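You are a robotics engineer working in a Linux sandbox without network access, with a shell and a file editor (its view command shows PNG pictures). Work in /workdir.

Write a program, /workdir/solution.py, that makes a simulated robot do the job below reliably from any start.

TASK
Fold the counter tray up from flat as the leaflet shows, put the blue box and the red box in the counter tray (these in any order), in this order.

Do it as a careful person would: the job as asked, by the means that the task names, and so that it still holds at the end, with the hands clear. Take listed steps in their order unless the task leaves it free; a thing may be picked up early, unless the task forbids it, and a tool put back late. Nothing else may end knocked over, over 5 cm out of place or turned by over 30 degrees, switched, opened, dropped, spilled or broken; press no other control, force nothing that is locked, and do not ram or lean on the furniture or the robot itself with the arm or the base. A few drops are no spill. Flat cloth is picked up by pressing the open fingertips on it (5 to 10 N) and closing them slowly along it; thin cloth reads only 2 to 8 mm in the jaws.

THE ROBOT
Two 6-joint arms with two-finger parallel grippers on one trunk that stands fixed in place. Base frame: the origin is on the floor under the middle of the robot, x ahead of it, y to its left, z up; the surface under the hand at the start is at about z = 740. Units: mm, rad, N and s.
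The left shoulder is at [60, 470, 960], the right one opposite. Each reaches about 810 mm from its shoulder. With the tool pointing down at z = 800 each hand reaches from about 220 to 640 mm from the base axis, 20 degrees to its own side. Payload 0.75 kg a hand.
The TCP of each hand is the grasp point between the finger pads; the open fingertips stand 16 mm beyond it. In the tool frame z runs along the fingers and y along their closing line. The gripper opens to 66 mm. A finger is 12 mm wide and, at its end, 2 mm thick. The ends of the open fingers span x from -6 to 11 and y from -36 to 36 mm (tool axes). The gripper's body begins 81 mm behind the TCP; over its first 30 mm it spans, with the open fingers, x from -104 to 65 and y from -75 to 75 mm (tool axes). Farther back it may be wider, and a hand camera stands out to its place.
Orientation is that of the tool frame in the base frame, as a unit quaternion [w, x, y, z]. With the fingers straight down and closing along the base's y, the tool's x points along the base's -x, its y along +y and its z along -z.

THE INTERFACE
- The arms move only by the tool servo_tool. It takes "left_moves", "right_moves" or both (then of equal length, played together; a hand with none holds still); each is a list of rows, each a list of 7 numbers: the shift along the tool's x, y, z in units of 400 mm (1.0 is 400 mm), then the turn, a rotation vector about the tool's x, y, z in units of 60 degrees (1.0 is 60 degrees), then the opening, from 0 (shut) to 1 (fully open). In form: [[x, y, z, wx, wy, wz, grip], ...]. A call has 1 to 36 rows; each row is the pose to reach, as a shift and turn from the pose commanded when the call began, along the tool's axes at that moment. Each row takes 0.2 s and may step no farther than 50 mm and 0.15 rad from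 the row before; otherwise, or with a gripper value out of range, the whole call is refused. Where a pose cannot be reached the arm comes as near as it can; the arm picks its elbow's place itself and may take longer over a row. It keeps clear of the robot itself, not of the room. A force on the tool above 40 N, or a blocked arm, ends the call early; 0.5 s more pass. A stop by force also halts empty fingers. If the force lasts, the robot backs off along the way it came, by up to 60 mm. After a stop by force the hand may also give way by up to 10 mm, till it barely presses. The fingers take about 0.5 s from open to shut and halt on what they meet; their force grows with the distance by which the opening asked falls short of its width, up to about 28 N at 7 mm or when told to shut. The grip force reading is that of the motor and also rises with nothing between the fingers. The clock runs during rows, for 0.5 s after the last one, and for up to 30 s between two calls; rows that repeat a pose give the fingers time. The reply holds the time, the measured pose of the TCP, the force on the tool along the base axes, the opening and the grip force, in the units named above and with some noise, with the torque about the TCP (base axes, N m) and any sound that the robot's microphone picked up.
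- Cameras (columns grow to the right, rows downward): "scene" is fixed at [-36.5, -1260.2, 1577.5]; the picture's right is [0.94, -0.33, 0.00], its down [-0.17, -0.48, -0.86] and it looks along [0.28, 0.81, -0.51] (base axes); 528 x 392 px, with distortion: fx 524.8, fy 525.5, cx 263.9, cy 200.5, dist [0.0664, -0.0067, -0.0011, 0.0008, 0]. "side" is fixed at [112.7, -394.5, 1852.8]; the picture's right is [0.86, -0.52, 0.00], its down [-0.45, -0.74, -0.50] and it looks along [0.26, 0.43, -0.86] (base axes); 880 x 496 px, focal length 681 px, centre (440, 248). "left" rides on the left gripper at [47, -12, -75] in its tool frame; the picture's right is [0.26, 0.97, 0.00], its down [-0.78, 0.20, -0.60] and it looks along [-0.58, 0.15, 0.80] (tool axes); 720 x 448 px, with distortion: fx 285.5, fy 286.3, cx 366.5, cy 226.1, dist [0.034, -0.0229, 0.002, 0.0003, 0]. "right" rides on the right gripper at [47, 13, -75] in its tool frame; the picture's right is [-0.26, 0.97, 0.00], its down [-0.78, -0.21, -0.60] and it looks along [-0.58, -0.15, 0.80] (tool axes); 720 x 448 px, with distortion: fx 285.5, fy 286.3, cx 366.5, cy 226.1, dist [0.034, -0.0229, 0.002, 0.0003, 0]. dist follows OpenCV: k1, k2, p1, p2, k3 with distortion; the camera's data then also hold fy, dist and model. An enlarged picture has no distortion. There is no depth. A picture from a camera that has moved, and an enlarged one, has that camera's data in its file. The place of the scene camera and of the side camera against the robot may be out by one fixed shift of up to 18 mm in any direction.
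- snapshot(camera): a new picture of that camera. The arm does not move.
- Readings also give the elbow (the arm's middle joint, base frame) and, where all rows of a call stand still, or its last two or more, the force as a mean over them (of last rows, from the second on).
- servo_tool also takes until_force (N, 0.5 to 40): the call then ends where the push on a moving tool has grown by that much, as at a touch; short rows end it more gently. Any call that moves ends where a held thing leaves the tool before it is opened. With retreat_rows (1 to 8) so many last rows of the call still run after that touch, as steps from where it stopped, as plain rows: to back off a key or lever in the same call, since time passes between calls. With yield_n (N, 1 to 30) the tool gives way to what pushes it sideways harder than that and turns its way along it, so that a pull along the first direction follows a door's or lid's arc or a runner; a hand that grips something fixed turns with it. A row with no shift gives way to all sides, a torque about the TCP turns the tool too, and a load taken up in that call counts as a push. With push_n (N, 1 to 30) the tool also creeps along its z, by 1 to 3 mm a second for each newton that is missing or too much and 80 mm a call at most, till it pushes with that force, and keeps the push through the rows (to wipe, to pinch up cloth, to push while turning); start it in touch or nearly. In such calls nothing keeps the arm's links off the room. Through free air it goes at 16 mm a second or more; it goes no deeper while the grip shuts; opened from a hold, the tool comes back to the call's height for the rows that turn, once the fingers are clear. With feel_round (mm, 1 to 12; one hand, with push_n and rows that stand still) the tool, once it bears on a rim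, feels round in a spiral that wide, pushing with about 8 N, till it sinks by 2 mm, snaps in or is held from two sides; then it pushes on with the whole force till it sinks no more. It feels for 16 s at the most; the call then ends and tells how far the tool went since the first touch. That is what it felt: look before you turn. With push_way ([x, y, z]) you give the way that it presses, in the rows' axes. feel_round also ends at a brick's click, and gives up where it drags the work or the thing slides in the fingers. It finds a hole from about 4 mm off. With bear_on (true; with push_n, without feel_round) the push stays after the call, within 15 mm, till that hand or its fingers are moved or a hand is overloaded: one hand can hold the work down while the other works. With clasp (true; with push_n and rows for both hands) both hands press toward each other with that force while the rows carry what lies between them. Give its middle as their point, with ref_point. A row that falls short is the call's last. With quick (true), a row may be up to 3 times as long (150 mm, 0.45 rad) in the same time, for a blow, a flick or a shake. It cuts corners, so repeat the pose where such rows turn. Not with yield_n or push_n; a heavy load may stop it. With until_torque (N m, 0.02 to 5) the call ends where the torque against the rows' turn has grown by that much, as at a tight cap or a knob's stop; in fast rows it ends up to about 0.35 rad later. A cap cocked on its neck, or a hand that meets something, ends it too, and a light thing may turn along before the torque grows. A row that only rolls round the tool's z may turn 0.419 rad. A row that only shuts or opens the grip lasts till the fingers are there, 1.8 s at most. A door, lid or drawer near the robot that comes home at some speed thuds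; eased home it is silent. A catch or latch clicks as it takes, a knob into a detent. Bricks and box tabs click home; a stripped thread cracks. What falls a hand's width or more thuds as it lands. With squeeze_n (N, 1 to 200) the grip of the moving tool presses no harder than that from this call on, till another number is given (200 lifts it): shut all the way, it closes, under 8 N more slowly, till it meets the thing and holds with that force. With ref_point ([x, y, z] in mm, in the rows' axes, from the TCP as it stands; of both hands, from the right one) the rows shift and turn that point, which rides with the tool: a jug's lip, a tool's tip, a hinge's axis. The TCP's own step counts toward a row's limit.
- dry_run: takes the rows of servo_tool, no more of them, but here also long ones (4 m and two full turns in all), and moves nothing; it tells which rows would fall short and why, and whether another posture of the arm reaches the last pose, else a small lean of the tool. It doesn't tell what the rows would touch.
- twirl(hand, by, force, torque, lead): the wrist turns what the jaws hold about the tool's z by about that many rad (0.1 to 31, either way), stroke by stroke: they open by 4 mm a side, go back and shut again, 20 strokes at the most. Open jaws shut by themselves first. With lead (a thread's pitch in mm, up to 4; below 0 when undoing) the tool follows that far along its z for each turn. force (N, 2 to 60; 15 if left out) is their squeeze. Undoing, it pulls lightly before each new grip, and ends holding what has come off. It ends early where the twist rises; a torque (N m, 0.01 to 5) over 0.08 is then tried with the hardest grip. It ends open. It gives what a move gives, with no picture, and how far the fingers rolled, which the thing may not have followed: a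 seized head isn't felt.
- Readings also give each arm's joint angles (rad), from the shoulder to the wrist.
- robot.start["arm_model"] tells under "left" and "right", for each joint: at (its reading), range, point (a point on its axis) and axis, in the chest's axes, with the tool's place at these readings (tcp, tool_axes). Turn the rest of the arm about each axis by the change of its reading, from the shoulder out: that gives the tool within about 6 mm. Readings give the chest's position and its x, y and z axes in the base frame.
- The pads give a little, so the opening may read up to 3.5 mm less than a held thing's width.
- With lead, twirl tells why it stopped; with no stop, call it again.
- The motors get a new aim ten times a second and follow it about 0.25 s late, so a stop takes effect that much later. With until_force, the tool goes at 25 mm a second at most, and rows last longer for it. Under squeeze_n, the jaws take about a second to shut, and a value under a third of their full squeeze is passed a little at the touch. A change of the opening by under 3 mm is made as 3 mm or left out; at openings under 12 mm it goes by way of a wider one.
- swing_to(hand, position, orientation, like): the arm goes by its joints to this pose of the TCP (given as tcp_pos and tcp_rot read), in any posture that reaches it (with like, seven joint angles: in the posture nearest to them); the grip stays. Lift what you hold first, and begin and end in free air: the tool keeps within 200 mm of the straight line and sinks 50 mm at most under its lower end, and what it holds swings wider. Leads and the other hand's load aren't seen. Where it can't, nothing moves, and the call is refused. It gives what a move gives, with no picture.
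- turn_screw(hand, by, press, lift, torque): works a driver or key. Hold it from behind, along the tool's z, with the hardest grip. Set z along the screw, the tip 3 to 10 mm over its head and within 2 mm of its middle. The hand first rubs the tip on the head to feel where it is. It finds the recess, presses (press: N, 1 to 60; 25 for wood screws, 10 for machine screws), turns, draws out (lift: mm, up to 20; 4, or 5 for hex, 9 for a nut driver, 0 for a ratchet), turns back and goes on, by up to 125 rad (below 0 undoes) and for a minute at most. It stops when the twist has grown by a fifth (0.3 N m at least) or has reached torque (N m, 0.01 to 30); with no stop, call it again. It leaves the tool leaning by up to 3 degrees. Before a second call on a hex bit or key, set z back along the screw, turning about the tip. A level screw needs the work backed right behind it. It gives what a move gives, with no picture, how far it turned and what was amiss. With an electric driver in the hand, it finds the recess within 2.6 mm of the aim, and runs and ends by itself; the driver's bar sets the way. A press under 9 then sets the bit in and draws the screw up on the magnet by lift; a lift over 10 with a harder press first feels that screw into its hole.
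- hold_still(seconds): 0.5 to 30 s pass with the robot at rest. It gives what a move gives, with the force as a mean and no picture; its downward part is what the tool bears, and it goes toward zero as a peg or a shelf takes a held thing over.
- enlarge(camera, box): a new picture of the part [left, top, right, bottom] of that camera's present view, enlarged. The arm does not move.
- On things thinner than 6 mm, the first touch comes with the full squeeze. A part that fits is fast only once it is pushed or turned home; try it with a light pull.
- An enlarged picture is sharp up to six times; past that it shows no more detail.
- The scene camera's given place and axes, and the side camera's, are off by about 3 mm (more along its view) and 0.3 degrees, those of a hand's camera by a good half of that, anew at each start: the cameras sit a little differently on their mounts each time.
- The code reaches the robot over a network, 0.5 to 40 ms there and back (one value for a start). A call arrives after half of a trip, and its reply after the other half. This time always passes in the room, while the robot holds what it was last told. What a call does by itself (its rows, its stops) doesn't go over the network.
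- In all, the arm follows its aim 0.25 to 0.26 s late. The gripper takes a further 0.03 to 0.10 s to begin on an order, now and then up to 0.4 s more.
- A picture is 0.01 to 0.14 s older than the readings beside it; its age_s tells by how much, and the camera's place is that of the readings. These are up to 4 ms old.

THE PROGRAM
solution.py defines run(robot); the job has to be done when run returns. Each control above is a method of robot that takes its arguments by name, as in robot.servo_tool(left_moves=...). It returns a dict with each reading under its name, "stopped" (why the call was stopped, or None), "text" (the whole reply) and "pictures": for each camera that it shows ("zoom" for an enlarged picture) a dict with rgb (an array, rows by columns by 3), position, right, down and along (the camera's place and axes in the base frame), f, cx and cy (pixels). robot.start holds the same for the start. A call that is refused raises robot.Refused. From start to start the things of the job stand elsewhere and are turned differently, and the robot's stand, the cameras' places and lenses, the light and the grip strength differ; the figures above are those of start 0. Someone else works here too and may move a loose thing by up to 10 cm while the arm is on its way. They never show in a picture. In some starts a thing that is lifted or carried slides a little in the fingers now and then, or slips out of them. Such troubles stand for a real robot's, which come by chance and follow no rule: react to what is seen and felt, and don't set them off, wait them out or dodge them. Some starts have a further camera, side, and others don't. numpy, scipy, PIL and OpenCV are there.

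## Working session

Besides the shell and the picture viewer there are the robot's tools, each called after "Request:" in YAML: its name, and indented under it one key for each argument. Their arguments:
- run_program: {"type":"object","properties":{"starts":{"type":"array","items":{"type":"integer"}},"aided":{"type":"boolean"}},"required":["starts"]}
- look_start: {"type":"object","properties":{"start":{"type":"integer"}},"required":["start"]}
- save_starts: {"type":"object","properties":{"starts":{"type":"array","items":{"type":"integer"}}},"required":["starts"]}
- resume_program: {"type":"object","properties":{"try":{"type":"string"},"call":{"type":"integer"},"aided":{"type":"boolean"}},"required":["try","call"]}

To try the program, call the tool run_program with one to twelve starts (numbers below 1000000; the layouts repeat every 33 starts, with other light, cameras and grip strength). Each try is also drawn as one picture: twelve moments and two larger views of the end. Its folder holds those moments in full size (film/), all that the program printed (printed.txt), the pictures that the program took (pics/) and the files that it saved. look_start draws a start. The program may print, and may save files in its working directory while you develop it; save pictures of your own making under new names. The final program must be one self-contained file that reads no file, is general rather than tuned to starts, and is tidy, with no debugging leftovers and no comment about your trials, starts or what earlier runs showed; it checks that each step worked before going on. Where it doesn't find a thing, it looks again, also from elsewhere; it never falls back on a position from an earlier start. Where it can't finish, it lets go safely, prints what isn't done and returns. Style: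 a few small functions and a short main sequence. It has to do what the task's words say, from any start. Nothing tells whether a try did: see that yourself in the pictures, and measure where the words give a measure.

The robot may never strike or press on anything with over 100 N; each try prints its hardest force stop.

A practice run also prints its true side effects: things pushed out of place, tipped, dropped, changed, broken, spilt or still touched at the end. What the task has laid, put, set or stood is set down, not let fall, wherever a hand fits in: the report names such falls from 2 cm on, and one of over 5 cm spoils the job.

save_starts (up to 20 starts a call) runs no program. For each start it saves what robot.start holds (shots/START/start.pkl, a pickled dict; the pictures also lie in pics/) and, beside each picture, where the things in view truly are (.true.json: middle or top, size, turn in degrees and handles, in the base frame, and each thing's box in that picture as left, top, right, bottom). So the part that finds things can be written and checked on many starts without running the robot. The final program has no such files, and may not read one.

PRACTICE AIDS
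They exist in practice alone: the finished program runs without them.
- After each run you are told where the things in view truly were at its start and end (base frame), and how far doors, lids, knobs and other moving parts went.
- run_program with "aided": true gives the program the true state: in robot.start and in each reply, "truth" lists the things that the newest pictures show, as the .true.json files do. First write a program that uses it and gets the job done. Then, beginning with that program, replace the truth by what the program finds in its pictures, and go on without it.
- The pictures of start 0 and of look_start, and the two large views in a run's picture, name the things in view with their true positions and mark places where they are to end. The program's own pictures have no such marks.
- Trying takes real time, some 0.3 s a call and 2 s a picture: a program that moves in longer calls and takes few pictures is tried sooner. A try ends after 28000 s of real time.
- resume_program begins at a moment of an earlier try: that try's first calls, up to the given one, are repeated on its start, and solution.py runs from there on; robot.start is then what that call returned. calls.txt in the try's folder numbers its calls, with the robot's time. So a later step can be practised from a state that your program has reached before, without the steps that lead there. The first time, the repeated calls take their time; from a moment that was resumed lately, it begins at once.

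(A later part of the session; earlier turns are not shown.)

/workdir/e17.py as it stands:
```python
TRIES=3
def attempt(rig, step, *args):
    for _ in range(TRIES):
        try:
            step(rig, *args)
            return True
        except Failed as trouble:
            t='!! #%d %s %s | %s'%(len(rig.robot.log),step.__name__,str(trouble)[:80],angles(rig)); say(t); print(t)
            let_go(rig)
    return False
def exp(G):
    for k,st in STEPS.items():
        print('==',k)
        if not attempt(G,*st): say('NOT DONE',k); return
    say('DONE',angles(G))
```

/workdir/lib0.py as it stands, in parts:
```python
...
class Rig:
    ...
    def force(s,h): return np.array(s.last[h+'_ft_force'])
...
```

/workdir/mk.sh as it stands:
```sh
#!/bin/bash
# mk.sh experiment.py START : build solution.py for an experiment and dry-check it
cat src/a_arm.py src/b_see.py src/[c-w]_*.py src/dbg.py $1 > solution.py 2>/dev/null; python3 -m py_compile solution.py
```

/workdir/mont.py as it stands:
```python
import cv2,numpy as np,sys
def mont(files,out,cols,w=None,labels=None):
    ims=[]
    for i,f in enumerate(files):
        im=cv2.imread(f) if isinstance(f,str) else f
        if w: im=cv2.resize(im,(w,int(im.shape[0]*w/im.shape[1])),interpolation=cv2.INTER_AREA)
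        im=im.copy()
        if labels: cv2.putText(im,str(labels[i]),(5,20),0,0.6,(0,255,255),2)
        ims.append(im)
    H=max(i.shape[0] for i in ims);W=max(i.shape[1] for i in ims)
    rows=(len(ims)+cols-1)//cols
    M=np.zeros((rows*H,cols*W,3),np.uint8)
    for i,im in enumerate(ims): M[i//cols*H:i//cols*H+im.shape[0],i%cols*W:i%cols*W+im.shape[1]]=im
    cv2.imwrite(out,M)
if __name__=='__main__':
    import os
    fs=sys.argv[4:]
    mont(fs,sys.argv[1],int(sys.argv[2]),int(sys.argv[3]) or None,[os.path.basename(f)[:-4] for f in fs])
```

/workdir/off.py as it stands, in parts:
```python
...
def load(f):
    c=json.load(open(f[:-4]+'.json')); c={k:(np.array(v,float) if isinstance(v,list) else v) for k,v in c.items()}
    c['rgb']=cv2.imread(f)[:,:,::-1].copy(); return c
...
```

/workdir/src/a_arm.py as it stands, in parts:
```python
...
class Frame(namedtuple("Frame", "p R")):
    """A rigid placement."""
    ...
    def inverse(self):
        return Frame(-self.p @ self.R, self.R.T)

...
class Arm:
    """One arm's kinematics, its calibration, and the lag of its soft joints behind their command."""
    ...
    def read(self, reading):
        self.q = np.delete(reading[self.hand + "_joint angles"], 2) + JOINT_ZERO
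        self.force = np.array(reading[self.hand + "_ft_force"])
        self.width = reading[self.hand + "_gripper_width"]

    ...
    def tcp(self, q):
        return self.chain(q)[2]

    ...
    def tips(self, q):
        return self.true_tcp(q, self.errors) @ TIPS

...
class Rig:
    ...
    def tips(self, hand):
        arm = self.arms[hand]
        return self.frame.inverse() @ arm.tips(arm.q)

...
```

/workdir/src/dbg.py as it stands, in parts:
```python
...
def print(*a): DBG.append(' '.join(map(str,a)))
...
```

```bash
cd /workdir && ls runs/068_start26408/pics | grep png | tr '\n' ' ' | cut -c500-1500; echo; P=runs/068_start16501/pics; python3 mont.py v/a.png 2 640 $P/197_left.png $P/209_left.png $P/212_left.png $P/213_right.png; ls $P | grep png | tail -18 | tr '\n' ' '
```

```text
g 098_right.png 108_left.png 109_right.png 121_left.png 122_right.png 133_left.png 134_right.png 145_left.png 146_right.png 157_left.png 158_right.png 160_left.png 161_right.png 169_left.png 170_right.png 176_left.png 185_left.png 194_left.png 207_left.png 234_left.png 235_right.png 237_left.png 238_right.png 245_left.png 246_right.png 252_left.png 279_left.png 280_right.png 282_left.png 283_right.png 288_left.png 315_left.png 316_right.png 319_left.png 320_right.png 327_left.png 328_right.png 333_left.png 360_left.png 361_right.png 

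209_left.png 212_left.png 213_right.png 219_left.png 246_left.png 247_right.png 249_left.png 250_right.png 256_left.png 283_left.png 284_right.png 286_left.png 287_right.png 295_left.png 296_right.png 301_left.png 328_left.png 329_right.png 
```

View /workdir/v/a.png

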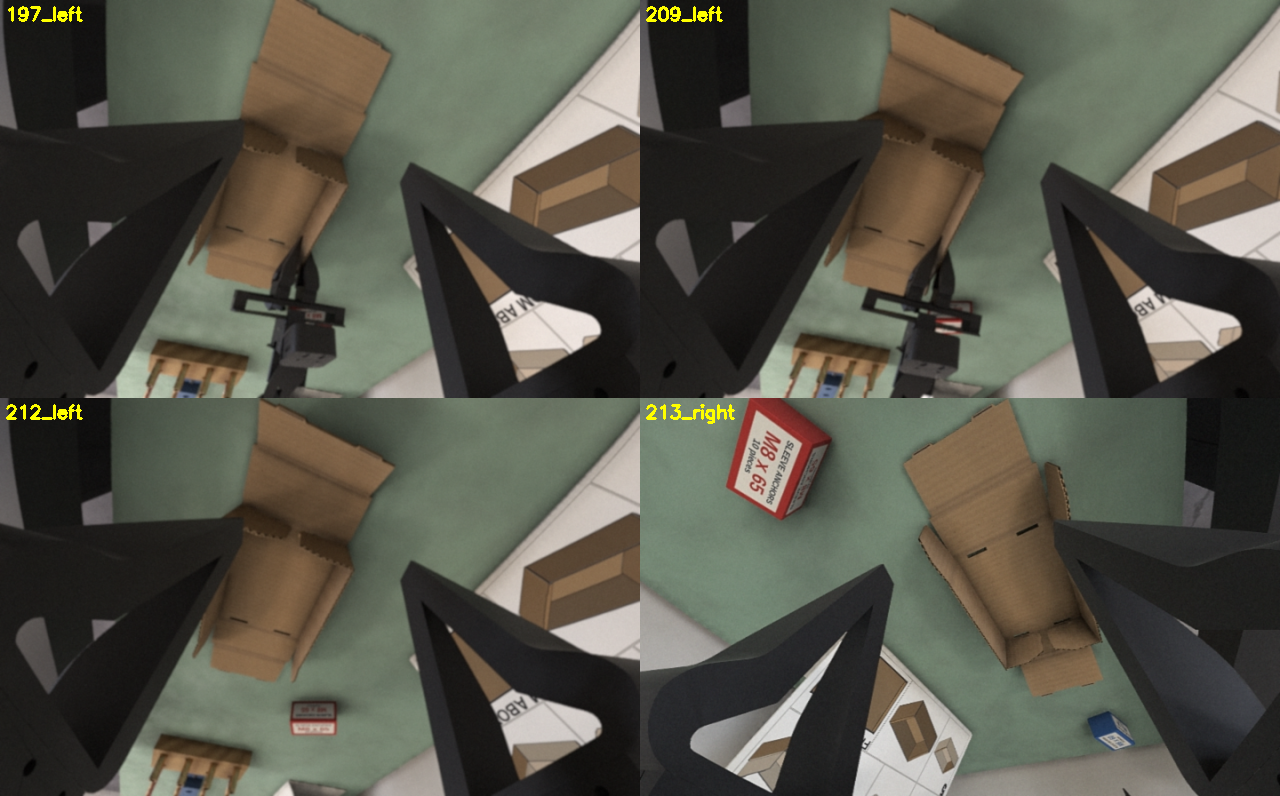

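```bash
cd /workdir && ./mk.sh e17.py && cat lg2.py && cat rep.py
```

```text
"""lg2.py run hand i0 i1: fine angles + hand dip"""
from off import *
d=glob.glob('runs/'+sys.argv[1]+'*')[0]; log=pickle.load(open(d+'/log.pkl','rb')); h=sys.argv[2]; T={}
a=Arm(h,[l[1] for l in log if 'time' in l[1]][0])
for i,l in enumerate(log,1):
    r=l[1]; T.update({t['name'].replace('counter tray ',''):t for t in r.get('truth',[])})
    if 'time' not in r or not int(sys.argv[3])<=i<=int(sys.argv[4]): continue
    a.read(r); a.errors=l[2][h][4]; p,R=Frame(*l[3]).inverse()@a.tips(a.q); t=T['counter tray']
    L,Rr,N,F=('left','right','front','back') if t['yaw']<0 else ('right','left','back','front'); e=L if h=='left' else Rr
    print(i,r['time'],p.round(1),'dip %.1f'%np.degrees(np.arctan2(-R[2,2],-SIDE[h]*R[1,2])),'w',a.width,'g',r[h+'_grip_force'],'F',a.force,[T[k]['now'] for k in(N+' wall',F+' wall',f'{e} {N} ear',f'{e} {F} ear',e+' outer wall',e+' wall top',e+' inner wall')],t['tilt'],'tab',(lambda a:np.round([91+np.cos(a)@[58,6.5,58],.6+np.sin(a)@[58,6.5,58]],2))(np.radians(np.cumsum([T[e+k]['now'] for k in(' outer wall',' wall top',' inner wall')]))))
class Src:
    def __init__(s,f): s.f=f; s.s=open(f).read()
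    def __call__(s,a,b):
        assert s.s.count(a)==1,(s.s.count(a),a)
        s.s=s.s.replace(a,b)
    def between(s,a,b,new):
        i=s.s.index(a); j=s.s.index(b,i+1) if b else len(s.s)
        s.s=s.s[:i]+new+s.s[j:]
    def save(s): open(s.f,'w').write(s.s)
```

Request:
run_program:
  starts: [16501,26408,33012]
  aided: true

```text
start 16501: the program ran to its end; ended at 667 s after 324 calls; force stops 0; side effects: none; picture: runs/069_start16501/film.png
truly, at the start (base frame, mm): counter tray middle [350.0, 149.0, 741.0], turned 149.0 degrees; blue box middle [322.0, 463.0, 761.0], turned -70.0 degrees; counter tray inside top [348.0, 146.0, 743.0], turned 149.0 degrees; red box middle [533.0, -144.0, 761.0], turned 95.0 degrees; counter tray left back ear middle [401.0, 10.0, 741.0], turned to 0.0 degrees (shut 90.0, open 0.0); counter tray back wall middle [301.0, 70.0, 741.0], turned to 0.0 degrees (shut 90.0, open 0.0); counter tray left outer wall middle [452.0, 87.0, 741.0], turned to 0.0 degrees (shut 90.0, open 0.0); counter tray left wall top middle [480.0, 70.0, 741.0], turned to 0.0 degrees (shut 90.0, open 0.0); counter tray left inner wall middle [507.0, 53.0, 741.0], turned to 0.0 degrees (shut 90.0, open 0.0); counter tray right back ear middle [203.0, 131.0, 741.0], turned to 0.0 degrees (shut 90.0, open 0.0); counter tray left front ear middle [497.0, 167.0, 741.0], turned to 0.0 degrees (shut 90.0, open 0.0); counter tray right front ear middle [299.0, 288.0, 741.0], turned to 0.0 degrees (shut 90.0, open 0.0); counter tray front wall middle [398.0, 229.0, 741.0], turned to 0.0 degrees (shut 90.0, open 0.0); counter tray right outer wall middle [247.0, 212.0, 741.0], turned to 0.0 degrees (shut 90.0, open 0.0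); counter tray right wall top middle [220.0, 229.0, 741.0], turned to 0.0 degrees (shut 90.0, open 0.0); counter tray right inner wall middle [193.0, 245.0, 741.0], turned to 0.0 degrees (shut 90.0, open 0.0)
truly, at the end (base frame, mm): counter tray middle [387.0, 13.0, 741.0], turned 92.0 degrees; blue box middle [389.0, 52.0, 764.0], turned 1.0 degrees; counter tray inside top [383.0, 13.0, 743.0], turned 92.0 degrees; red box middle [391.0, -24.0, 764.0], turned 1.0 degrees; counter tray right wall top middle [385.0, 100.0, 799.0], turned to 90.9 degrees (shut 90.0, open 0.0); counter tray left wall top middle [390.0, -75.0, 799.0], turned to 91.4 degrees (shut 90.0, open 0.0); counter tray right outer wall middle [385.0, 104.0, 771.0], turned to 89.5 degrees (shut 90.0, open 0.0); counter tray left outer wall middle [390.0, -78.0, 771.0], turned to 89.5 degrees (shut 90.0, open 0.0); counter tray right inner wall middle [385.0, 96.0, 771.0], turned to 88.4 degrees (shut 90.0, open 0.0); counter tray left inner wall middle [390.0, -71.0, 771.0], turned to 87.9 degrees (shut 90.0, open 0.0); counter tray right front ear middle [420.0, 101.0, 769.0], turned to 89.6 degrees (shut 90.0, open 0.0); counter tray right back ear middle [349.0, 99.0, 769.0], turned to 89.6 degrees (shut 90.0, open 0.0); counter tray left back ear middle [354.0, -76.0, 769.0], turned to 89.6 degrees (shut 90.0, open 0.0); counter tray left front ear middle [425.0, -74.0, 769.0], turned to 89.6 degrees (shut 90.0, open 0.0); counter tray front wall middle [451.0, 14.0, 771.0], turned to 90.7 degrees (shut 90.0, open 0.0); counter tray back wall middle [323.0, 11.0, 771.0], turned to 90.0 degrees (shut 90.0, open 0.0)
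truly, parts that move: counter tray left back ear turns from 90 (shut) to 0 (open) degrees: 0 at the start, -30.1 to 172 on the way, 89.6 at the end; counter tray back wall turns from 90 (shut) to 0 (open) degrees: 0 at the start, 0 to 147.3 on the way, 90 at the end; counter tray left outer wall turns from 90 (shut) to 0 (open) degrees: 0 at the start, 0 to 90.4 on the way, 89.5 at the end; counter tray left wall top turns from 90 (shut) to 0 (open) degrees: 0 at the start, 0 to 98.4 on the way, 91.4 at the end; counter tray left inner wall turns from 90 (shut) to 0 (open) degrees: 0 at the start, -0.1 to 109.4 on the way, 87.9 at the end; counter tray right back ear turns from 90 (shut) to 0 (open) degrees: 0 at the start, -30.1 to 172 on the way, 89.6 at the end; counter tray left front ear turns from 90 (shut) to 0 (open) degrees: 0 at the start, -22.2 to 172 on the way, 89.6 at the end; counter tray right front ear turns from 90 (shut) to 0 (open) degrees: 0 at the start, -22.2 to 172 on the way, 89.6 at the end
!! #167 fold_end the inner wall doesn't go down | N86 F90 L[91,92|39,82,6] R[-14,-9|0,0,0] @7,-6,1 4 t0
DONE N90 F91 L[90,90|90,91,88] R[90,90|90,91,88] @-1,2,1 2 t0

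start 26408: the program ran to its end; ended at 698 s after 349 calls; force stops 0; side effects: none; picture: runs/069_start26408/film.png
truly, at the start (base frame, mm): counter tray middle [462.0, 147.0, 741.0], turned 83.0 degrees; blue box middle [542.0, 441.0, 761.0], turned 130.0 degrees; counter tray inside top [458.0, 147.0, 743.0], turned 83.0 degrees; red box middle [352.0, -191.0, 761.0], turned -32.0 degrees; counter tray right back ear middle [386.0, 273.0, 741.0], turned to 0.0 degrees (shut 90.0, open 0.0); counter tray left back ear middle [356.0, 43.0, 741.0], turned to 0.0 degrees (shut 90.0, open 0.0); counter tray right wall top middle [481.0, 298.0, 741.0], turned to 0.0 degrees (shut 90.0, open 0.0); counter tray right inner wall middle [485.0, 329.0, 741.0], turned to 0.0 degrees (shut 90.0, open 0.0); counter tray right outer wall middle [477.0, 266.0, 741.0], turned to 0.0 degrees (shut 90.0, open 0.0); counter tray back wall middle [370.0, 158.0, 741.0], turned to 0.0 degrees (shut 90.0, open 0.0); counter tray left inner wall middle [439.0, -36.0, 741.0], turned to 0.0 degrees (shut 90.0, open 0.0); counter tray left wall top middle [443.0, -4.0, 741.0], turned to 0.0 degrees (shut 90.0, open 0.0); counter tray left outer wall middle [447.0, 28.0, 741.0], turned to 0.0 degrees (shut 90.0, open 0.0); counter tray right front ear middle [568.0, 250.0, 741.0], turned to 0.0 degrees (shut 90.0, open 0.0); counter tray front wall middle [554.0, 135.0, 741.0], turned to 0.0 degrees (shut 90.0, open 0.0); counter tray left front ear middle [538.0, 20.0, 741.0], turned to 0.0 degrees (shut 90.0, open 0.0)
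truly, at the end (base frame, mm): counter tray middle [393.0, 4.0, 741.0], turned 90.0 degrees; blue box middle [396.0, 41.0, 764.0], turned -180.0 degrees; counter tray inside top [389.0, 4.0, 743.0], turned 90.0 degrees; red box middle [396.0, -31.0, 764.0], turned -1.0 degrees; counter tray left wall top middle [393.0, -84.0, 799.0], turned to 91.7 degrees (shut 90.0, open 0.0); counter tray right wall top middle [393.0, 92.0, 800.0], turned to 88.3 degrees (shut 90.0, open 0.0); counter tray left outer wall middle [393.0, -87.0, 771.0], turned to 89.5 degrees (shut 90.0, open 0.0); counter tray right outer wall middle [393.0, 95.0, 771.0], turned to 89.5 degrees (shut 90.0, open 0.0); counter tray left inner wall middle [393.0, -80.0, 771.0], turned to 87.6 degrees (shut 90.0, open 0.0); counter tray right inner wall middle [393.0, 88.0, 771.0], turned to 91.0 degrees (shut 90.0, open 0.0); counter tray left front ear middle [429.0, -83.0, 769.0], turned to 89.6 degrees (shut 90.0, open 0.0); counter tray left back ear middle [358.0, -83.0, 769.0], turned to 89.6 degrees (shut 90.0, open 0.0); counter tray right front ear middle [429.0, 92.0, 769.0], turned to 89.6 degrees (shut 90.0, open 0.0); counter tray right back ear middle [358.0, 92.0, 769.0], turned to 89.6 degrees (shut 90.0, open 0.0); counter tray front wall middle [457.0, 4.0, 771.0], turned to 90.1 degrees (shut 90.0, open 0.0); counter tray back wall middle [329.0, 4.0, 771.0], turned to 90.1 degrees (shut 90.0, open 0.0)
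truly, parts that move: counter tray right back ear turns from 90 (shut) to 0 (open) degrees: 0 at the start, -38 to 172 on the way, 89.6 at the end; counter tray left back ear turns from 90 (shut) to 0 (open) degrees: 0 at the start, -38 to 172 on the way, 89.6 at the end; counter tray right wall top turns from 90 (shut) to 0 (open) degrees: 0 at the start, 0 to 99.5 on the way, 88.3 at the end; counter tray right inner wall turns from 90 (shut) to 0 (open) degrees: 0 at the start, 0 to 109.4 on the way, 91 at the end; counter tray right outer wall turns from 90 (shut) to 0 (open) degrees: 0 at the start, 0 to 90.5 on the way, 89.5 at the end; counter tray back wall turns from 90 (shut) to 0 (open) degrees: 0 at the start, 0 to 149.1 on the way, 90.1 at the end; counter tray left inner wall turns from 90 (shut) to 0 (open) degrees: 0 at the start, 0 to 101.3 on the way, 87.6 at the end; counter tray left wall top turns from 90 (shut) to 0 (open) degrees: 0 at the start, 0 to 99.4 on the way, 91.7 at the end
!! #298 load the red box isn't to be seen | N90 F90 L[90,90|90,88,91] R[90,90|90,92,88] @-8,-4,1 -1 t0
DONE N90 F90 L[90,90|90,88,91] R[90,90|90,92,88] @-8,-3,1 0 t0

start 33012: the program ran to its end; ended at 594 s after 293 calls; force stops 0; side effects: none; picture: runs/069_start33012/film.png
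truly, at the start (base frame, mm): counter tray middle [418.0, 82.0, 741.0], turned -136.0 degrees; blue box middle [425.0, 295.0, 761.0], turned -10.0 degrees; counter tray inside top [420.0, 79.0, 743.0], turned -136.0 degrees; red box middle [369.0, -266.0, 761.0], turned -115.0 degrees; counter tray right back ear middle [397.0, -64.0, 741.0], turned to 0.0 degrees (shut 90.0, open 0.0); counter tray right wall top middle [307.0, -23.0, 741.0], turned to 0.0 degrees (shut 90.0, open 0.0); counter tray right inner wall middle [284.0, -45.0, 741.0], turned to 0.0 degrees (shut 90.0, open 0.0); counter tray right outer wall middle [331.0, 0.0, 741.0], turned to 0.0 degrees (shut 90.0, open 0.0); counter tray left front ear middle [438.0, 229.0, 741.0], turned to 0.0 degrees (shut 90.0, open 0.0); counter tray left inner wall middle [551.0, 209.0, 741.0], turned to 0.0 degrees (shut 90.0, open 0.0); counter tray left wall top middle [528.0, 187.0, 741.0], turned to 0.0 degrees (shut 90.0, open 0.0); counter tray right front ear middle [270.0, 69.0, 741.0], turned to 0.0 degrees (shut 90.0, open 0.0); counter tray left outer wall middle [505.0, 165.0, 741.0], turned to 0.0 degrees (shut 90.0, open 0.0); counter tray back wall middle [482.0, 15.0, 741.0], turned to 0.0 degrees (shut 90.0, open 0.0); counter tray front wall middle [353.0, 150.0, 741.0], turned to 0.0 degrees (shut 90.0, open 0.0); counter tray left back ear middle [565.0, 96.0, 741.0], turned to 0.0 degrees (shut 90.0, open 0.0)
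truly, at the end (base frame, mm): counter tray middle [400.0, 15.0, 741.0], turned -92.0 degrees; blue box middle [400.0, 53.0, 764.0], turned -2.0 degrees; red box middle [401.0, -22.0, 764.0], turned 177.0 degrees; counter tray left wall top middle [404.0, 102.0, 799.0], turned to 90.6 degrees (shut 90.0, open 0.0); counter tray right wall top middle [397.0, -73.0, 799.0], turned to 91.8 degrees (shut 90.0, open 0.0); counter tray left outer wall middle [404.0, 106.0, 771.0], turned to 89.5 degrees (shut 90.0, open 0.0); counter tray right outer wall middle [397.0, -76.0, 771.0], turned to 89.5 degrees (shut 90.0, open 0.0); counter tray left inner wall middle [403.0, 98.0, 771.0], turned to 88.7 degrees (shut 90.0, open 0.0); counter tray right inner wall middle [397.0, -69.0, 771.0], turned to 87.5 degrees (shut 90.0, open 0.0); counter tray left front ear middle [368.0, 103.0, 769.0], turned to 89.6 degrees (shut 90.0, open 0.0); counter tray right back ear middle [432.0, -74.0, 769.0], turned to 89.6 degrees (shut 90.0, open 0.0); counter tray left back ear middle [439.0, 101.0, 769.0], turned to 89.6 degrees (shut 90.0, open 0.0); counter tray right front ear middle [361.0, -72.0, 769.0], turned to 89.6 degrees (shut 90.0, open 0.0); counter tray back wall middle [464.0, 12.0, 771.0], turned to 90.7 degrees (shut 90.0, open 0.0); counter tray front wall middle [336.0, 17.0, 771.0], turned to 90.2 degrees (shut 90.0, open 0.0); counter tray leaflet middle [776.0, 192.0, 873.0], turned -78.0 degrees
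truly, parts that move: counter tray right back ear turns from 90 (shut) to 0 (open) degrees: 0 at the start, -14.1 to 172 on the way, 89.6 at the end; counter tray right wall top turns from 90 (shut) to 0 (open) degrees: 0 at the start, 0 to 99.2 on the way, 91.8 at the end; counter tray right inner wall turns from 90 (shut) to 0 (open) degrees: 0 at the start, 0 to 109.8 on the way, 87.5 at the end; counter tray right outer wall turns from 90 (shut) to 0 (open) degrees: 0 at the start, 0 to 90.4 on the way, 89.5 at the end; counter tray left front ear turns from 90 (shut) to 0 (open) degrees: 0 at the start, -25.8 to 172 on the way, 89.6 at the end; counter tray left inner wall turns from 90 (shut) to 0 (open) degrees: 0 at the start, 0 to 109.6 on the way, 88.7 at the end; counter tray left wall top turns from 90 (shut) to 0 (open) degrees: 0 at the start, 0 to 98.2 on the way, 90.6 at the end; counter tray right front ear turns from 90 (shut) to 0 (open) degrees: 0 at the start, -25.8 to 172 on the way, 89.6 at the end
DONE N90 F91 L[90,90|90,91,89] R[90,90|90,92,88] @-5,-2,1 -2 t0
```

```bash
cd /workdir; for s in 16501 26408; do echo "=== $s"; sed -n '/== fold the left end/,/== put in the blue/p' runs/069_start$s/dbg.txt | grep -v -E "^rock|^ear|click" | cut -c1-150; done; sed -n '/== put in the red/,$p' runs/069_start26408/dbg.txt | cut -c1-170; grep -h park runs/069_start33012/dbg.txt
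```

```text
=== 16501
== fold the left end
#131 m0.005  -0.3 -2.8 0.0
#136 m0.005  -1.3 -1.8 0.1
#144 m0.005  -1.2 -2.1 -0.5
#152 m0.005  -0.1 -1.9 0.2
broken l 1,142,8 / 1,156,16 w15.8 err 2,1,2 F -7,12,5 N86 F89 L[91,92|6,86,11] R[-14,-9|1,0,0] @-10,2,3 2 t1
#163 m0.008  -0.3 -5.0 0.1
roll l 4,54,63 / 4,80,60 w25.5 err 5,-13,32 F -13,14,33 N86 F90 L[93,94|90,81,5] R[-14,-9|0,0,0] @6,-5,1 4 t0
!! #167 fold_end the inner wall doesn't go down | N86 F90 L[91,92|39,82,6] R[-14,-9|0,0,0] @7,-6,1 4 t0
#172 m0.005  0.3 -3.4 0.1
#180 m0.004  -1.2 -2.8 -0.3
#185 m0.003  0.4 -3.8 -0.3 wa++2
roll l -2,65,27 / -2,90,25 w24.2 err -2,-3,-3 F -7,6,4 N86 F91 L[90,90|89,98,57] R[-14,-9|0,0,0] @-1,1,1 0 t0
#199 m0.004  -0.4 -3.3 -0.6 to+-32 in+-40
pressed l -21,83,61 / 19,83,61 w40.0 err -1,-2,0 F 3,-3,28 N88 F91 L[90,90|90,91,89] R[-14,-9|0,0,0] @0,3,2 0 t0
== fold the right end
#208 m0.005  0.3 -2.3 -0.0
#213 m0.004  0.2 -2.0 -0.1
#221 m0.004  0.0 -3.0 0.3 wa-+2
#229 m0.004  -1.4 -2.5 0.1 wa-+3
broken r 1,-156,16 / 1,-142,8 w16.0 err 1,-1,2 F -8,-12,6 N90 F91 L[90,90|90,91,88] R[95,95|6,86,12] @4,2,1 0 t0
#240 m0.004  -1.0 -2.6 -0.0 wa-+2
roll r 0,-91,28 / 0,-68,30 w23.0 err 0,0,0 F -6,-8,6 N90 F91 L[90,90|90,91,88] R[90,90|89,98,57] @1,3,1 0 t0
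   >> stopped in row 12 (right hand): the held thing left the tool; the commanded pose is now the measured one
#254 m0.005  0.0 -1.7 -0.8 to--31 in--39
pressed r 20,-84,61 / -20,-84,61 w39.8 err 0,1,0 F 0,1,26 N90 F91 L[90,90|90,91,88] R[90,90|90,91,89] @0,2,2 1 t0
== put in the blue box
=== 26408
== fold the left end
#149 m0.005  6.8 2.3 0.3
#154 m0.005  7.8 2.7 0.3
#162 m0.005  7.1 2.4 -0.2
#170 m0.005  8.0 3.0 0.6
broken l 3,142,9 / 2,156,16 w16.0 err 3,1,2 F -9,10,5 N86 F90 L[92,92|6,80,14] R[-18,-1|0,0,0] @-7,-5,2 -1 t0
#181 m0.003  7.1 -0.2 -0.2 wa--2
roll l 1,67,30 / 1,92,28 w25.8 err 1,0,0 F -6,8,5 N86 F91 L[91,92|90,100,50] R[-18,-1|0,0,0] @-7,0,1 -1 t0
   >> stopped in row 12 (left hand): the held thing left the tool; the commanded pose is now the measured one
   >> stopped in row 1 (left hand): the held thing left the tool; the commanded pose is now the measured one
#196 m0.004  6.9 2.3 0.1 to+-17 in+-83
pressed l -20,88,60 / 20,88,60 w40.0 err 0,3,-1 F -1,0,26 N88 F91 L[90,90|90,88,91] R[-18,-1|1,0,0] @-7,-2,2 -1 t0
== fold the right end
#205 m0.004  8.1 2.3 0.4
#210 m0.004  7.5 2.2 0.4
#218 m0.004  7.6 1.7 -0.5
#226 m0.004  6.8 1.7 0.2 wa-+2
broken r 1,-154,16 / 1,-140,9 w15.6 err 1,1,2 F -8,-11,6 N90 F90 L[90,90|90,88,91] R[93,91|6,88,12] @-7,-2,2 0 t0
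#237 m0.002  6.8 4.0 0.2
   >> stopped in row 27 (right hand): the held thing left the tool; the commanded pose is now the measured one
roll r -1,-91,28 / -1,-66,31 w25.0 err 0,1,0 F -8,-8,0 N90 F90 L[90,90|90,88,91] R[91,91|90,99,52] @-7,-3,2 0 t0
#251 m0.003  6.7 3.2 -0.5 to-+10 in--9 wa-+2
pressed r 18,-85,61 / -21,-85,61 w39.8 err -2,0,0 F 4,3,34 N90 F90 L[90,90|90,88,91] R[90,90|90,92,88] @-7,-3,1 0 t0
== put in the blue box
== put in the red box
#284 m0.004  8.0 3.6 -0.2
box m0.004
#286 red  red 7,4,0
box m20.000
find red [6426, 6416, 6404, 6125, 6132, 6111, -8845, -8579, -8617, 5964, 5950, 5944, 604, 458, 466] 0.61
!! #298 load the red box isn't to be seen | N90 F90 L[90,90|90,88,91] R[90,90|90,92,88] @-8,-4,1 -1 t0
#301 m0.004  7.7 3.2 -0.4
box m20.000
find red [8717, 8721, 8715, 8552, 8532, 8549, -5561, -5339, -5331, 7272, 7270, 7277, 4791, 4479, 4507] 0.04
#313 red  red 6,3,0
box m0.005
#315 red  red 7,3,0
box m0.031
#317 red  red 6,3,0
grip 12.3 r 249,-297,22 / 226,-251,22 w51.5 err -1,0,-1 F -8,-2,3 N90 F90 L[90,90|90,88,91] R[90,90|90,92,88] @-8,-3,1 -1 t0
carried r 250,-298,109 / 227,-252,109 w51.5 err 0,-1,0 F 0,-1,-10 N90 F90 L[90,90|90,88,91] R[90,90|90,92,88] @-8,-3,1 -1 t0
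#324 m0.003  7.6 0.2 -0.5
carried r -5,-57,109 / -5,-6,109 w51.5 err 0,2,0 F -6,-12,-4 N90 F90 L[90,90|90,88,91] R[90,90|90,92,88] @-8,0,1 -1 t0
#328 m0.002  7.6 -0.3 -0.2
carried r -5,-61,108 / -5,-10,107 w51.5 err 0,-2,-1 F 4,8,-8 N90 F90 L[90,90|90,88,91] R[90,90|90,92,88] @-8,0,1 -1 t0
down r -4,-60,26 / -4,-8,26 w51.5 err 0,-1,0 F -1,-2,4 N90 F90 L[90,90|90,88,91] R[90,90|90,92,88] @-8,0,1 -1 t0
box m0.034
#336 red  red 9,3,1
#339 m0.007  8.4 3.7 -0.0 wa++2
== see both boxes in the tray
#342 m0.006  8.2 3.2 0.2 wa++2
box m0.015
#344 blue  blue 7,0,0
#347 m0.005  7.7 3.2 -0.0
box m0.085
#349 red  red 7,2,1
park blue [425. 455. 740.] 167.12502
park red [ 370. -435.  740.] 128.925
```

```bash
cd /workdir && python3 lg2.py 069_start16501 left 152 168 | cut -c1-190; python3 lg2.py 069_start26408 left 170 186| cut -c1-190;  python3 lg2.py 069_start26408 right 226 241| cut -c1-190; cat off.py
```

```text
153 321.8 [ 23.9 204.2 112.3] dip 38.0 w 66.0 g 0.1 F [ 2.3 -0.3  4. ] [86.4, 85.3, 90.8, 92.1, 0.0, 0.0, -0.0] 0 tab [213.5   0.6]
154 323.1 [ 26.1 205.2  32.2] dip 38.0 w 66.0 g 0.1 F [-6.4  2.6  5. ] [86.4, 85.2, 90.8, 92.1, 0.0, 0.0, -0.0] 0 tab [213.5   0.6]
155 324.8 [ 27.3 204.9  31.5] dip 38.0 w 66.0 g 0.1 F [-6.6  1.9  3.9] [86.4, 70.9, 90.8, 92.1, 0.0, 0.0, -0.0] 15 tab [213.5   0.6]
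156 325.9 [ 26.1 173.4  28.3] dip 38.1 w 66.0 g 0.1 F [-6.4  3.1  5.2] [86.4, 70.9, 90.8, 92.1, 0.0, 0.0, -0.0] 15 tab [213.5   0.6]
157 328.2 [ 26.9 173.2  28.7] dip 38.1 w 66.0 g 0.1 F [-5.5  3.2  4.9] [86.4, 88.1, 90.8, 92.1, 4.3, 1.9, 1.5] 1 tab [212.78  13.42]
158 330.4 [ 26.1 142.6  72.6] dip 38.2 w 66.0 g 0.1 F [-1.2  2.6 -6.2] [86.4, 88.9, 90.8, 92.1, 19.8, 7.1, 6.2] 3 tab [199.96  54.86]
159 338.7 [  0.5 146.8  23.9] dip 83.7 w 24.0 g 1.4 F [-7.4  6.9  2.8] [86.4, 88.9, 90.8, 92.1, 19.6, 32.1, 13.6] 1 tab [173.9   77.85]
160 342.4 [  1.5 148.8  12.1] dip 117.8 w 15.8 g 0.1 F [-7.1 12.   4.9] [86.4, 89.1, 90.8, 92.1, 6.0, 86.4, 11.3] 1 tab [134.67  69.51]
161 345.5 [ -1.6 164.   94.7] dip 89.6 w 50.5 g 0.1 F [-1.6  0.3 -5.9] [86.4, 89.1, 90.8, 92.2, 8.7, 42.6, 1.4] 1 tab [187.54  60.58]
162 348.7 [  3.3 169.4 197.6] dip 89.8 w 63.5 g 0.0 F [-0.4  1.1 -5.6] [86.4, 89.1, 90.8, 92.2, 8.7, 42.6, 1.4] 1 tab [187.54  60.58]
164 354.1 [ -1.  204.4  33.2] dip 36.1 w 29.5 g 0.1 F [-6.   1.5  4.7] [86.4, 89.1, 90.8, 92.2, 8.7, 42.6, 1.4] 1 tab [187.54  60.58]
165 361.9 [ 5.3 73.4 74.2] dip 46.7 w 48.5 g 0.1 F [-3.3  6.1  6.3] [86.4, 89.9, 90.7, 92.2, 76.4, 59.4, 2.4] 0 tab [ 56.74 100.16]
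166 369.0 [ 5.5 67.1 61.6] dip 81.8 w 25.5 g 2.4 F [-13.5  13.4  32.8] [86.4, 89.8, 92.9, 93.7, 90.5, 81.1, 5.0] 0 tab [26.17 62.99]
167 374.9 [  4.4 111.   57.4] dip 35.4 w 49.2 g 0.2 F [-3.2 11.3 15. ] [86.3, 89.7, 90.8, 92.2, 39.3, 82.5, 6.4] 0 tab [96.59 88.44]
168 376.9 [  5.5 111.9 128.2] dip 35.6 w 66.0 g 0.1 F [-0.8  0.9 -5.9] [86.3, 89.2, 90.8, 92.2, 45.9, 46.7, 0.1] 0 tab [128.34 106.68]
171 384.9 [ 25.1 204.4 111.9] dip 38.1 w 63.9 g 0.0 F [ 1.9 -0.4  3.2] [85.9, 84.9, 91.8, 92.5, 0.0, 0.3, 0.3] 0 tab [213.5    1.24]
172 386.2 [ 24.5 204.4  32.4] dip 37.7 w 63.9 g 0.0 F [-6.8  2.   4.4] [85.9, 84.9, 91.8, 92.5, 0.0, 0.3, 0.3] 0 tab [213.5    1.24]
173 387.9 [ 25.1 204.3  32.2] dip 37.7 w 63.9 g 0.0 F [-6.1  2.   3.9] [85.9, 74.0, 91.8, 92.5, 0.1, 0.3, 0.3] 12 tab [213.5    1.46]
174 389.2 [ 25.1 174.8  32.1] dip 37.8 w 63.9 g 0.0 F [-6.   2.6  4.4] [85.9, 73.9, 91.8, 92.5, 0.1, 0.3, 0.3] 13 tab [213.5    1.46]
175 391.6 [ 25.8 174.9  31.4] dip 37.9 w 63.9 g 0.0 F [-3.9  1.9  2.2] [85.9, 89.9, 91.8, 92.5, 5.8, 2.7, 2.3] 0 tab [212.1   18.29]
176 393.7 [ 25.8 143.8  73.6] dip 38.3 w 64.3 g 0.5 F [-0.2  3.4 -6.4] [85.9, 90.1, 91.8, 92.5, 28.7, 7.9, 6.8] 0 tab [189.23  72.18]
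177 401.5 [  2.6 149.9  21.7] dip 92.6 w 23.1 g 1.1 F [-7.7  8.7  3.4] [85.9, 90.5, 91.8, 92.5, 19.9, 35.6, 15.3] 0 tab [168.29  80.47]
178 404.4 [  2.5 148.8  12.7] dip 117.7 w 16.0 g 0.3 F [-8.9  9.9  4.7] [85.9, 90.5, 91.8, 92.5, 6.3, 80.3, 14.5] 0 tab [137.87  70.37]
179 407.5 [ -0.  163.6  94.7] dip 89.9 w 50.5 g 0.1 F [-0.6 -0.6 -5.4] [85.9, 90.5, 91.8, 92.5, 10.7, 39.2, 3.6] 0 tab [186.68  62.96]
180 410.6 [ -3.2 170.8 201. ] dip 89.9 w 66.0 g 0.1 F [ 0.3 -0.5 -4.7] [85.9, 90.5, 91.8, 92.5, 10.7, 39.2, 3.6] 0 tab [186.68  62.96]
182 416.3 [ -1.7 202.2  33.5] dip 36.0 w 30.1 g 0.0 F [-5.9  1.3  3.9] [85.9, 90.5, 91.8, 92.5, 10.7, 39.2, 3.6] 0 tab [186.68  62.96]
183 424.0 [ 1.3 75.3 58.1] dip 51.6 w 46.2 g 0.6 F [-0.8  1.1 -3.3] [85.9, 90.6, 91.8, 92.5, 90.3, 64.1, 6.3] 0 tab [30.09 80.58]
184 429.3 [ 0.8 79.6 28.9] dip 84.8 w 25.8 g 1.8 F [-6.3  7.7  5.2] [86.4, 90.7, 90.9, 91.8, 90.5, 99.5, 49.8] 0 tab [54.92  7.34]
185 433.0 [ 1.9 85.3 13.9] dip 91.8 w 15.1 g 0.1 F [ 3.7 -3.7 -1.2] [86.4, 90.7, 89.6, 89.6, 89.5, 70.6, 104.3] 0 tab [79.73  3.09]
186 434.0 [ 1.9 85.3 13.9] dip 91.8 w 15.1 g 0.0 F [-0.4  1.3 -0.2] [86.4, 90.7, 89.6, 89.6, 89.5, 70.6, 104.2] 0 tab [79.63  3.1 ]
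227 520.5 [  24.8 -202.9  113.2] dip 37.8 w 63.8 g 0.0 F [ 1.8 -0.2  2.6] [90.1, 91.3, 92.8, 91.1, 0.4, 0.1, -0.0] 0 tab [213.5    1.57]
228 521.8 [  24.7 -204.3   32.1] dip 38.1 w 63.8 g 0.1 F [-5.4 -1.6  3.5] [90.1, 91.3, 92.8, 91.1, 0.4, 0.1, -0.0] 0 tab [213.5    1.57]
229 523.5 [  25.2 -204.3   32. ] dip 38.1 w 63.8 g 0.0 F [-4.  -2.1  3.7] [90.1, 91.2, 92.8, 91.1, 0.4, 0.1, -0.0] 1 tab [213.5    1.57]
230 524.6 [  23.4 -173.8   30.5] dip 38.1 w 63.8 g 0.0 F [-5.  -3.2  4.7] [90.1, 91.1, 92.8, 91.1, 0.4, 0.1, -0.0] 1 tab [213.5    1.57]
231 526.9 [  24.1 -173.8   29.8] dip 38.2 w 63.9 g 0.0 F [-4.7 -3.   3.9] [90.1, 91.0, 92.8, 91.1, 5.4, 2.7, 2.3] 2 tab [212.22  17.44]
232 529.0 [  23.3 -142.9   72. ] dip 38.3 w 64.3 g 0.5 F [-1.1 -2.9 -5.2] [90.1, 91.0, 92.8, 91.1, 28.5, 7.5, 6.2] 1 tab [190.2   71.06]
233 536.8 [   0.4 -146.9   23. ] dip 89.7 w 22.3 g 1.3 F [-7.3 -7.3  4.8] [90.1, 90.0, 92.8, 91.1, 22.9, 35.2, 14.2] 0 tab [165.5   83.94]
234 539.9 [   1.1 -147.3   12.2] dip 117.8 w 15.6 g 0.0 F [ -7.5 -11.5   5.9] [90.1, 90.0, 92.8, 91.1, 5.6, 87.5, 11.7] 0 tab [133.56  68.83]
235 543.0 [  -1.1 -162.6   94.1] dip 89.9 w 50.3 g 0.1 F [-0.6  0.  -5. ] [90.1, 90.0, 92.8, 91.1, 11.3, 43.0, 1.4] 0 tab [184.35  65.16]
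236 546.1 [  -1.9 -169.1  199.9] dip 89.9 w 63.4 g 0.0 F [ 0.3  0.6 -4.7] [90.1, 90.0, 92.8, 91.1, 11.3, 43.0, 1.4] 0 tab [184.35  65.16]
238 551.6 [   0.2 -202.8   34.9] dip 36.0 w 29.6 g 0.0 F [-2.6 -2.   3.8] [90.1, 90.0, 92.8, 91.1, 11.3, 43.0, 1.4] 0 tab [184.35  65.16]
239 559.3 [  1.1 -75.4  59.5] dip 49.9 w 46.2 g 0.4 F [-0.5 -1.8 -3.7] [90.1, 90.0, 92.8, 91.1, 90.4, 64.8, 3.4] 0 tab [30.69 82.49]
240 565.8 [ -0.6 -79.7  27.6] dip 84.8 w 24.7 g 2.0 F [0.  0.1 1.1] [90.1, 90.0, 91.6, 91.0, 90.4, 99.4, 53.4] 0 tab [58.04  5.72]
241 566.5 [ -0.4 -78.7  29.4] dip 84.9 w 25.0 g 3.3 F [-7.6 -8.2  0.3] [90.1, 90.0, 91.4, 90.9, 90.4, 99.0, 52.5] 0 tab [56.86  6.37]
"""offline helpers: the program's modules + loaders"""
import glob,json,pickle,sys,os
for f in ['src/a_arm.py','src/b_see.py']+sorted(glob.glob('src/[c-w]_*.py')): exec(compile(open(f).read(),f,'exec'))
np.set_printoptions(suppress=True,linewidth=200,precision=2)
def load(f):
    c=json.load(open(f[:-4]+'.json')); c={k:(np.array(v,float) if isinstance(v,list) else v) for k,v in c.items()}
    c['rgb']=cv2.imread(f)[:,:,::-1].copy(); return c
def start(n):
    s=pickle.load(open(f'shots/{n}/start.pkl','rb')); T={}
    for f in glob.glob(f'shots/{n}/pics/*.true.json'):
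        for t in json.load(open(f))['things']: T[t['name']]=t
    return s,T
def newest(): return max(glob.glob('runs/*'),key=os.path.getmtime)
def views(d=None):
    """hand-camera views of a run, with the arm state and truth at that moment"""
    d=d or newest(); log=pickle.load(open(d+'/log.pkl','rb')); fs=[f for f in sorted(glob.glob(d+'/pics/*.png')) if '/000_' not in f]
    arms={h:Arm(h,[l[1] for l in log if 'time' in l[1]][0]) for h in SIDE}; out=[]; k=0
    for i,(n,r,st,fr,tr,bx) in enumerate(log,1):
        if 'time' in r:
            for a in arms.values(): a.read(r)
        if n in('snapshot','enlarge'):
            f=fs[k]; k+=1; h=f[:-4].split('_')[-1]
            if h=='zoom': continue
            if h in arms and st[h][4].ndim==2: arms[h].errors=st[h][4]
            v=View(load(f),arms.get(h)); v.file=f; v.call=i; v.tray=tr; v.boxes=bx; v.frame=Frame(*fr); v.T={t['name'].replace('counter tray ',''):t for t in r.get('truth',[])}; out.append(v)
    return arms,out
```

```bash
cd /workdir && cat > lg12.py <<'E'
"""lg12.py run holder i0 i1: holder place, error, force; true tray place"""
from off import *
d=glob.glob('runs/'+sys.argv[1]+'*')[0]; log=pickle.load(open(d+'/log.pkl','rb')); h=sys.argv[2]; T={}
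a=Arm(h,[l[1] for l in log if 'time' in l[1]][0])
for i,l in enumerate(log,1):
    r=l[1]; T.update({t['name'].replace('counter tray ',''):t for t in r.get('truth',[])})
    if 'time' not in r or not int(sys.argv[3])<=i<=int(sys.argv[4]): continue
    a.read(r); a.errors=l[2][h][4]; F=Frame(*l[3]).inverse(); p,R=F@a.tips(a.q); t=T['counter tray']
    g=(F@a.tips(l[2][h][1])).p; c=Frame(*log[min(i,len(log)-1)][2][h][0]).p-a.tcp(a.q).p
    print(i,p.round(0),'err',(p-g).round(0),'cmd-',c.round(0),'push',l[2][h][3][2].round(0),'w',a.width,'g',r[h+'_grip_force'],'F',a.force.round(0),t['centre'],t['yaw'],t['tilt'],[T[k]['centre'][2] for k in('left outer wall','right outer wall','front wall','back wall')])
E
python3 lg12.py 069_start16501 right 132 167 | awk 'NR<4||NR>17'; python3 lg12.py 069_start26408 right 171 184; sed -n '/== fold up the long/,/== fold the left/p' runs/069_start16501/dbg.txt | grep -E ">>|#"| cut -c1-140
```

```text
132 [ 72. -39. 111.] err [ 2. -3.  4.] cmd- [3. 6. 3.] push 0.0 w 40.0 g 0.1 F [-9. -8.  1.] [390.0, 12.0, 741.0] 90.0 0 [742.0, 742.0, 771.0, 771.0]
133 [ 71. -38.  39.] err [ 5. -2.  1.] cmd- [-3.  3. -0.] push 0.0 w 40.0 g 0.1 F [2. 2. 2.] [390.0, 12.0, 741.0] 90.0 0 [742.0, 742.0, 771.0, 771.0]
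134 [ 59. -45.  13.] err [ -7.  -9. -25.] cmd- [3. 4. 8.] push -9.0 w 2.2 g 12.7 F [3. 1. 4.] [384.0, 11.0, 742.0] 90.0 0 [742.0, 742.0, 771.0, 771.0]
151 [ 65. -45.  12.] err [ -8.  -9. -25.] cmd- [4. 4. 8.] push -9.0 w 2.2 g 12.5 F [ 1. -0.  1.] [382.0, 9.0, 741.0] 91.0 0 [742.0, 742.0, 771.0, 771.0]
153 [ 65. -45.  12.] err [ -8.  -9. -25.] cmd- [4. 4. 8.] push -9.0 w 2.2 g 12.6 F [2. 0. 2.] [382.0, 9.0, 741.0] 91.0 0 [742.0, 742.0, 771.0, 771.0]
154 [ 65. -45.  12.] err [ -8.  -9. -25.] cmd- [4. 4. 8.] push -9.0 w 2.2 g 12.7 F [ 1. -1.  1.] [382.0, 9.0, 741.0] 91.0 0 [742.0, 742.0, 771.0, 771.0]
155 [ 65. -37.  63.] err [-1. -1. -3.] cmd- [ 8.  7. 29.] push 0.0 w 2.2 g 12.5 F [-0. -0. -5.] [384.0, 18.0, 776.0] 91.0 15 [772.0, 780.0, 822.0, 787.0]
156 [ 65. -37.  63.] err [-1. -1. -3.] cmd- [ 8.  7. 29.] push 0.0 w 2.2 g 12.5 F [ 0.  0. -6.] [385.0, 19.0, 777.0] 91.0 15 [773.0, 781.0, 823.0, 788.0]
157 [ 55. -45.  15.] err [ -8.  -9. -23.] cmd- [3. 5. 6.] push -9.0 w 2.2 g 12.2 F [ 1. -0.  0.] [373.0, 9.0, 743.0] 92.0 1 [743.0, 745.0, 773.0, 771.0]
158 [ 55. -45.  15.] err [ -9.  -9. -23.] cmd- [4. 4. 6.] push -9.0 w 2.2 g 13.0 F [ 1. -1.  2.] [372.0, 9.0, 747.0] 92.0 3 [741.0, 764.0, 776.0, 776.0]
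159 [ 54. -44.  15.] err [-10.  -8. -23.] cmd- [5. 3. 6.] push -9.0 w 2.2 g 12.5 F [-0. -0.  0.] [371.0, 9.0, 744.0] 92.0 1 [742.0, 757.0, 774.0, 773.0]
160 [ 53. -44.  14.] err [-10.  -8. -24.] cmd- [5. 4. 7.] push -9.0 w 2.2 g 12.6 F [-0. -1.  0.] [372.0, 9.0, 743.0] 92.0 1 [744.0, 744.0, 772.0, 772.0]
161 [ 53. -44.  14.] err [-10.  -8. -24.] cmd- [5. 4. 7.] push -9.0 w 2.2 g 12.6 F [ 0. -1.  1.] [372.0, 8.0, 742.0] 92.0 1 [744.0, 746.0, 772.0, 772.0]
162 [ 53. -44.  14.] err [-10.  -8. -24.] cmd- [5. 4. 7.] push -9.0 w 2.2 g 12.7 F [-1. -0.  1.] [372.0, 8.0, 742.0] 92.0 1 [744.0, 746.0, 772.0, 772.0]
164 [ 63. -41.  14.] err [-10.  -8. -24.] cmd- [5. 4. 7.] push -9.0 w 2.2 g 12.0 F [ 0. -0.  1.] [372.0, 8.0, 742.0] 92.0 1 [744.0, 746.0, 772.0, 771.0]
165 [ 75. -54.  12.] err [  2. -21. -25.] cmd- [-7. 15.  8.] push -9.0 w 2.8 g 13.0 F [ 6. -6.  2.] [381.0, -6.0, 741.0] 95.0 0 [742.0, 770.0, 771.0, 771.0]
166 [ 72. -51.  12.] err [ -1. -18. -26.] cmd- [-4. 13.  9.] push -9.0 w 2.5 g 13.0 F [ 4. -4.  1.] [378.0, -2.0, 741.0] 94.0 0 [742.0, 771.0, 771.0, 771.0]
167 [ 72. -51.  12.] err [ -1. -18. -26.] cmd- [-4. 13.  9.] push -9.0 w 2.5 g 12.2 F [ 3. -6.  3.] [379.0, -3.0, 741.0] 94.0 0 [742.0, 760.0, 771.0, 771.0]
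171 [ 67. -35.  37.] err [ 1. -1. -0.] cmd- [ -6.  -5. -19.] push -9.0 w 2.0 g 21.0 F [-0. -1. 15.] [393.0, 9.0, 742.0] 88.0 0 [742.0, 742.0, 771.0, 771.0]
172 [ 67. -35.  37.] err [ 1. -1. -0.] cmd- [ -6.  -5. -19.] push -9.0 w 2.0 g 20.9 F [-0. -1. 13.] [393.0, 9.0, 742.0] 88.0 0 [742.0, 742.0, 771.0, 771.0]
173 [ 66. -34.  65.] err [-1.  2. -0.] cmd- [ 5.  3. 26.] push 0.0 w 2.0 g 21.0 F [ 2.  2. -5.] [395.0, 10.0, 756.0] 89.0 12 [756.0, 757.0, 799.0, 771.0]
174 [ 66. -33.  66.] err [-0.  3.  1.] cmd- [ 5.  2. 25.] push 0.0 w 2.0 g 21.6 F [ 3.  3. -6.] [395.0, 10.0, 757.0] 89.0 13 [756.0, 757.0, 800.0, 771.0]
175 [ 64. -37.  36.] err [ 0. -1. -1.] cmd- [ -6.  -5. -18.] push -9.0 w 2.0 g 20.9 F [ 3.  0. 16.] [394.0, 7.0, 742.0] 88.0 0 [742.0, 744.0, 771.0, 771.0]
176 [ 64. -37.  37.] err [ 0. -1. -1.] cmd- [ -6.  -5. -18.] push -9.0 w 2.0 g 20.7 F [ 4.  1. 15.] [394.0, 7.0, 742.0] 88.0 0 [742.0, 756.0, 771.0, 771.0]
177 [ 64. -36.  38.] err [ 1. -0.  0.] cmd- [ -6.  -5. -19.] push -9.0 w 2.0 g 21.2 F [ 1. -0. 15.] [394.0, 7.0, 741.0] 89.0 0 [742.0, 751.0, 771.0, 771.0]
178 [ 63. -37.  37.] err [ 0. -1. -0.] cmd- [ -6.  -5. -18.] push -9.0 w 2.0 g 20.8 F [ 1.  1. 14.] [394.0, 7.0, 742.0] 89.0 0 [742.0, 745.0, 771.0, 771.0]
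179 [ 64. -37.  37.] err [ 1. -1. -0.] cmd- [ -6.  -5. -18.] push -9.0 w 2.0 g 20.8 F [ 1. -0. 14.] [394.0, 7.0, 742.0] 89.0 0 [742.0, 747.0, 771.0, 771.0]
180 [ 64. -37.  37.] err [ 1. -1. -0.] cmd- [ -6.  -5. -18.] push -9.0 w 2.0 g 21.0 F [ 1.  0. 14.] [394.0, 7.0, 742.0] 89.0 0 [742.0, 747.0, 771.0, 771.0]
182 [ 64. -32.  37.] err [ 1. -1. -0.] cmd- [ -6.  -5. -18.] push -9.0 w 2.0 g 20.6 F [ 0.  0. 14.] [394.0, 7.0, 742.0] 89.0 0 [742.0, 747.0, 771.0, 771.0]
183 [ 64. -32.  37.] err [ 1. -1. -0.] cmd- [ -7.  -5. -18.] push -9.0 w 2.0 g 20.6 F [ 0. -1. 14.] [394.0, 7.0, 742.0] 89.0 0 [742.0, 771.0, 771.0, 771.0]
184 [ 64. -32.  37.] err [ 1. -1. -0.] cmd- [ -7.  -5. -18.] push -9.0 w 2.0 g 20.7 F [ 0. -1. 14.] [394.0, 7.0, 741.0] 89.0 0 [742.0, 771.0, 771.0, 771.0]
#69 m0.005  -0.1 -2.3 -0.3
   >> stopped in row 6 (left hand): the held thing left the tool; the commanded pose is now the measured one
#80 m0.004  -0.5 -2.2 0.3 wa-+5
#89 m0.004  -0.1 -2.6 -0.3 wa-+4
#98 m0.004  -0.4 -2.6 -0.4 wa-+4
#108 m0.004  -0.2 -2.1 0.2 wa++2 wa-+4
#118 m0.005  -0.8 -2.4 -0.3
#128 m0.004  -0.1 -2.9 0.0
```

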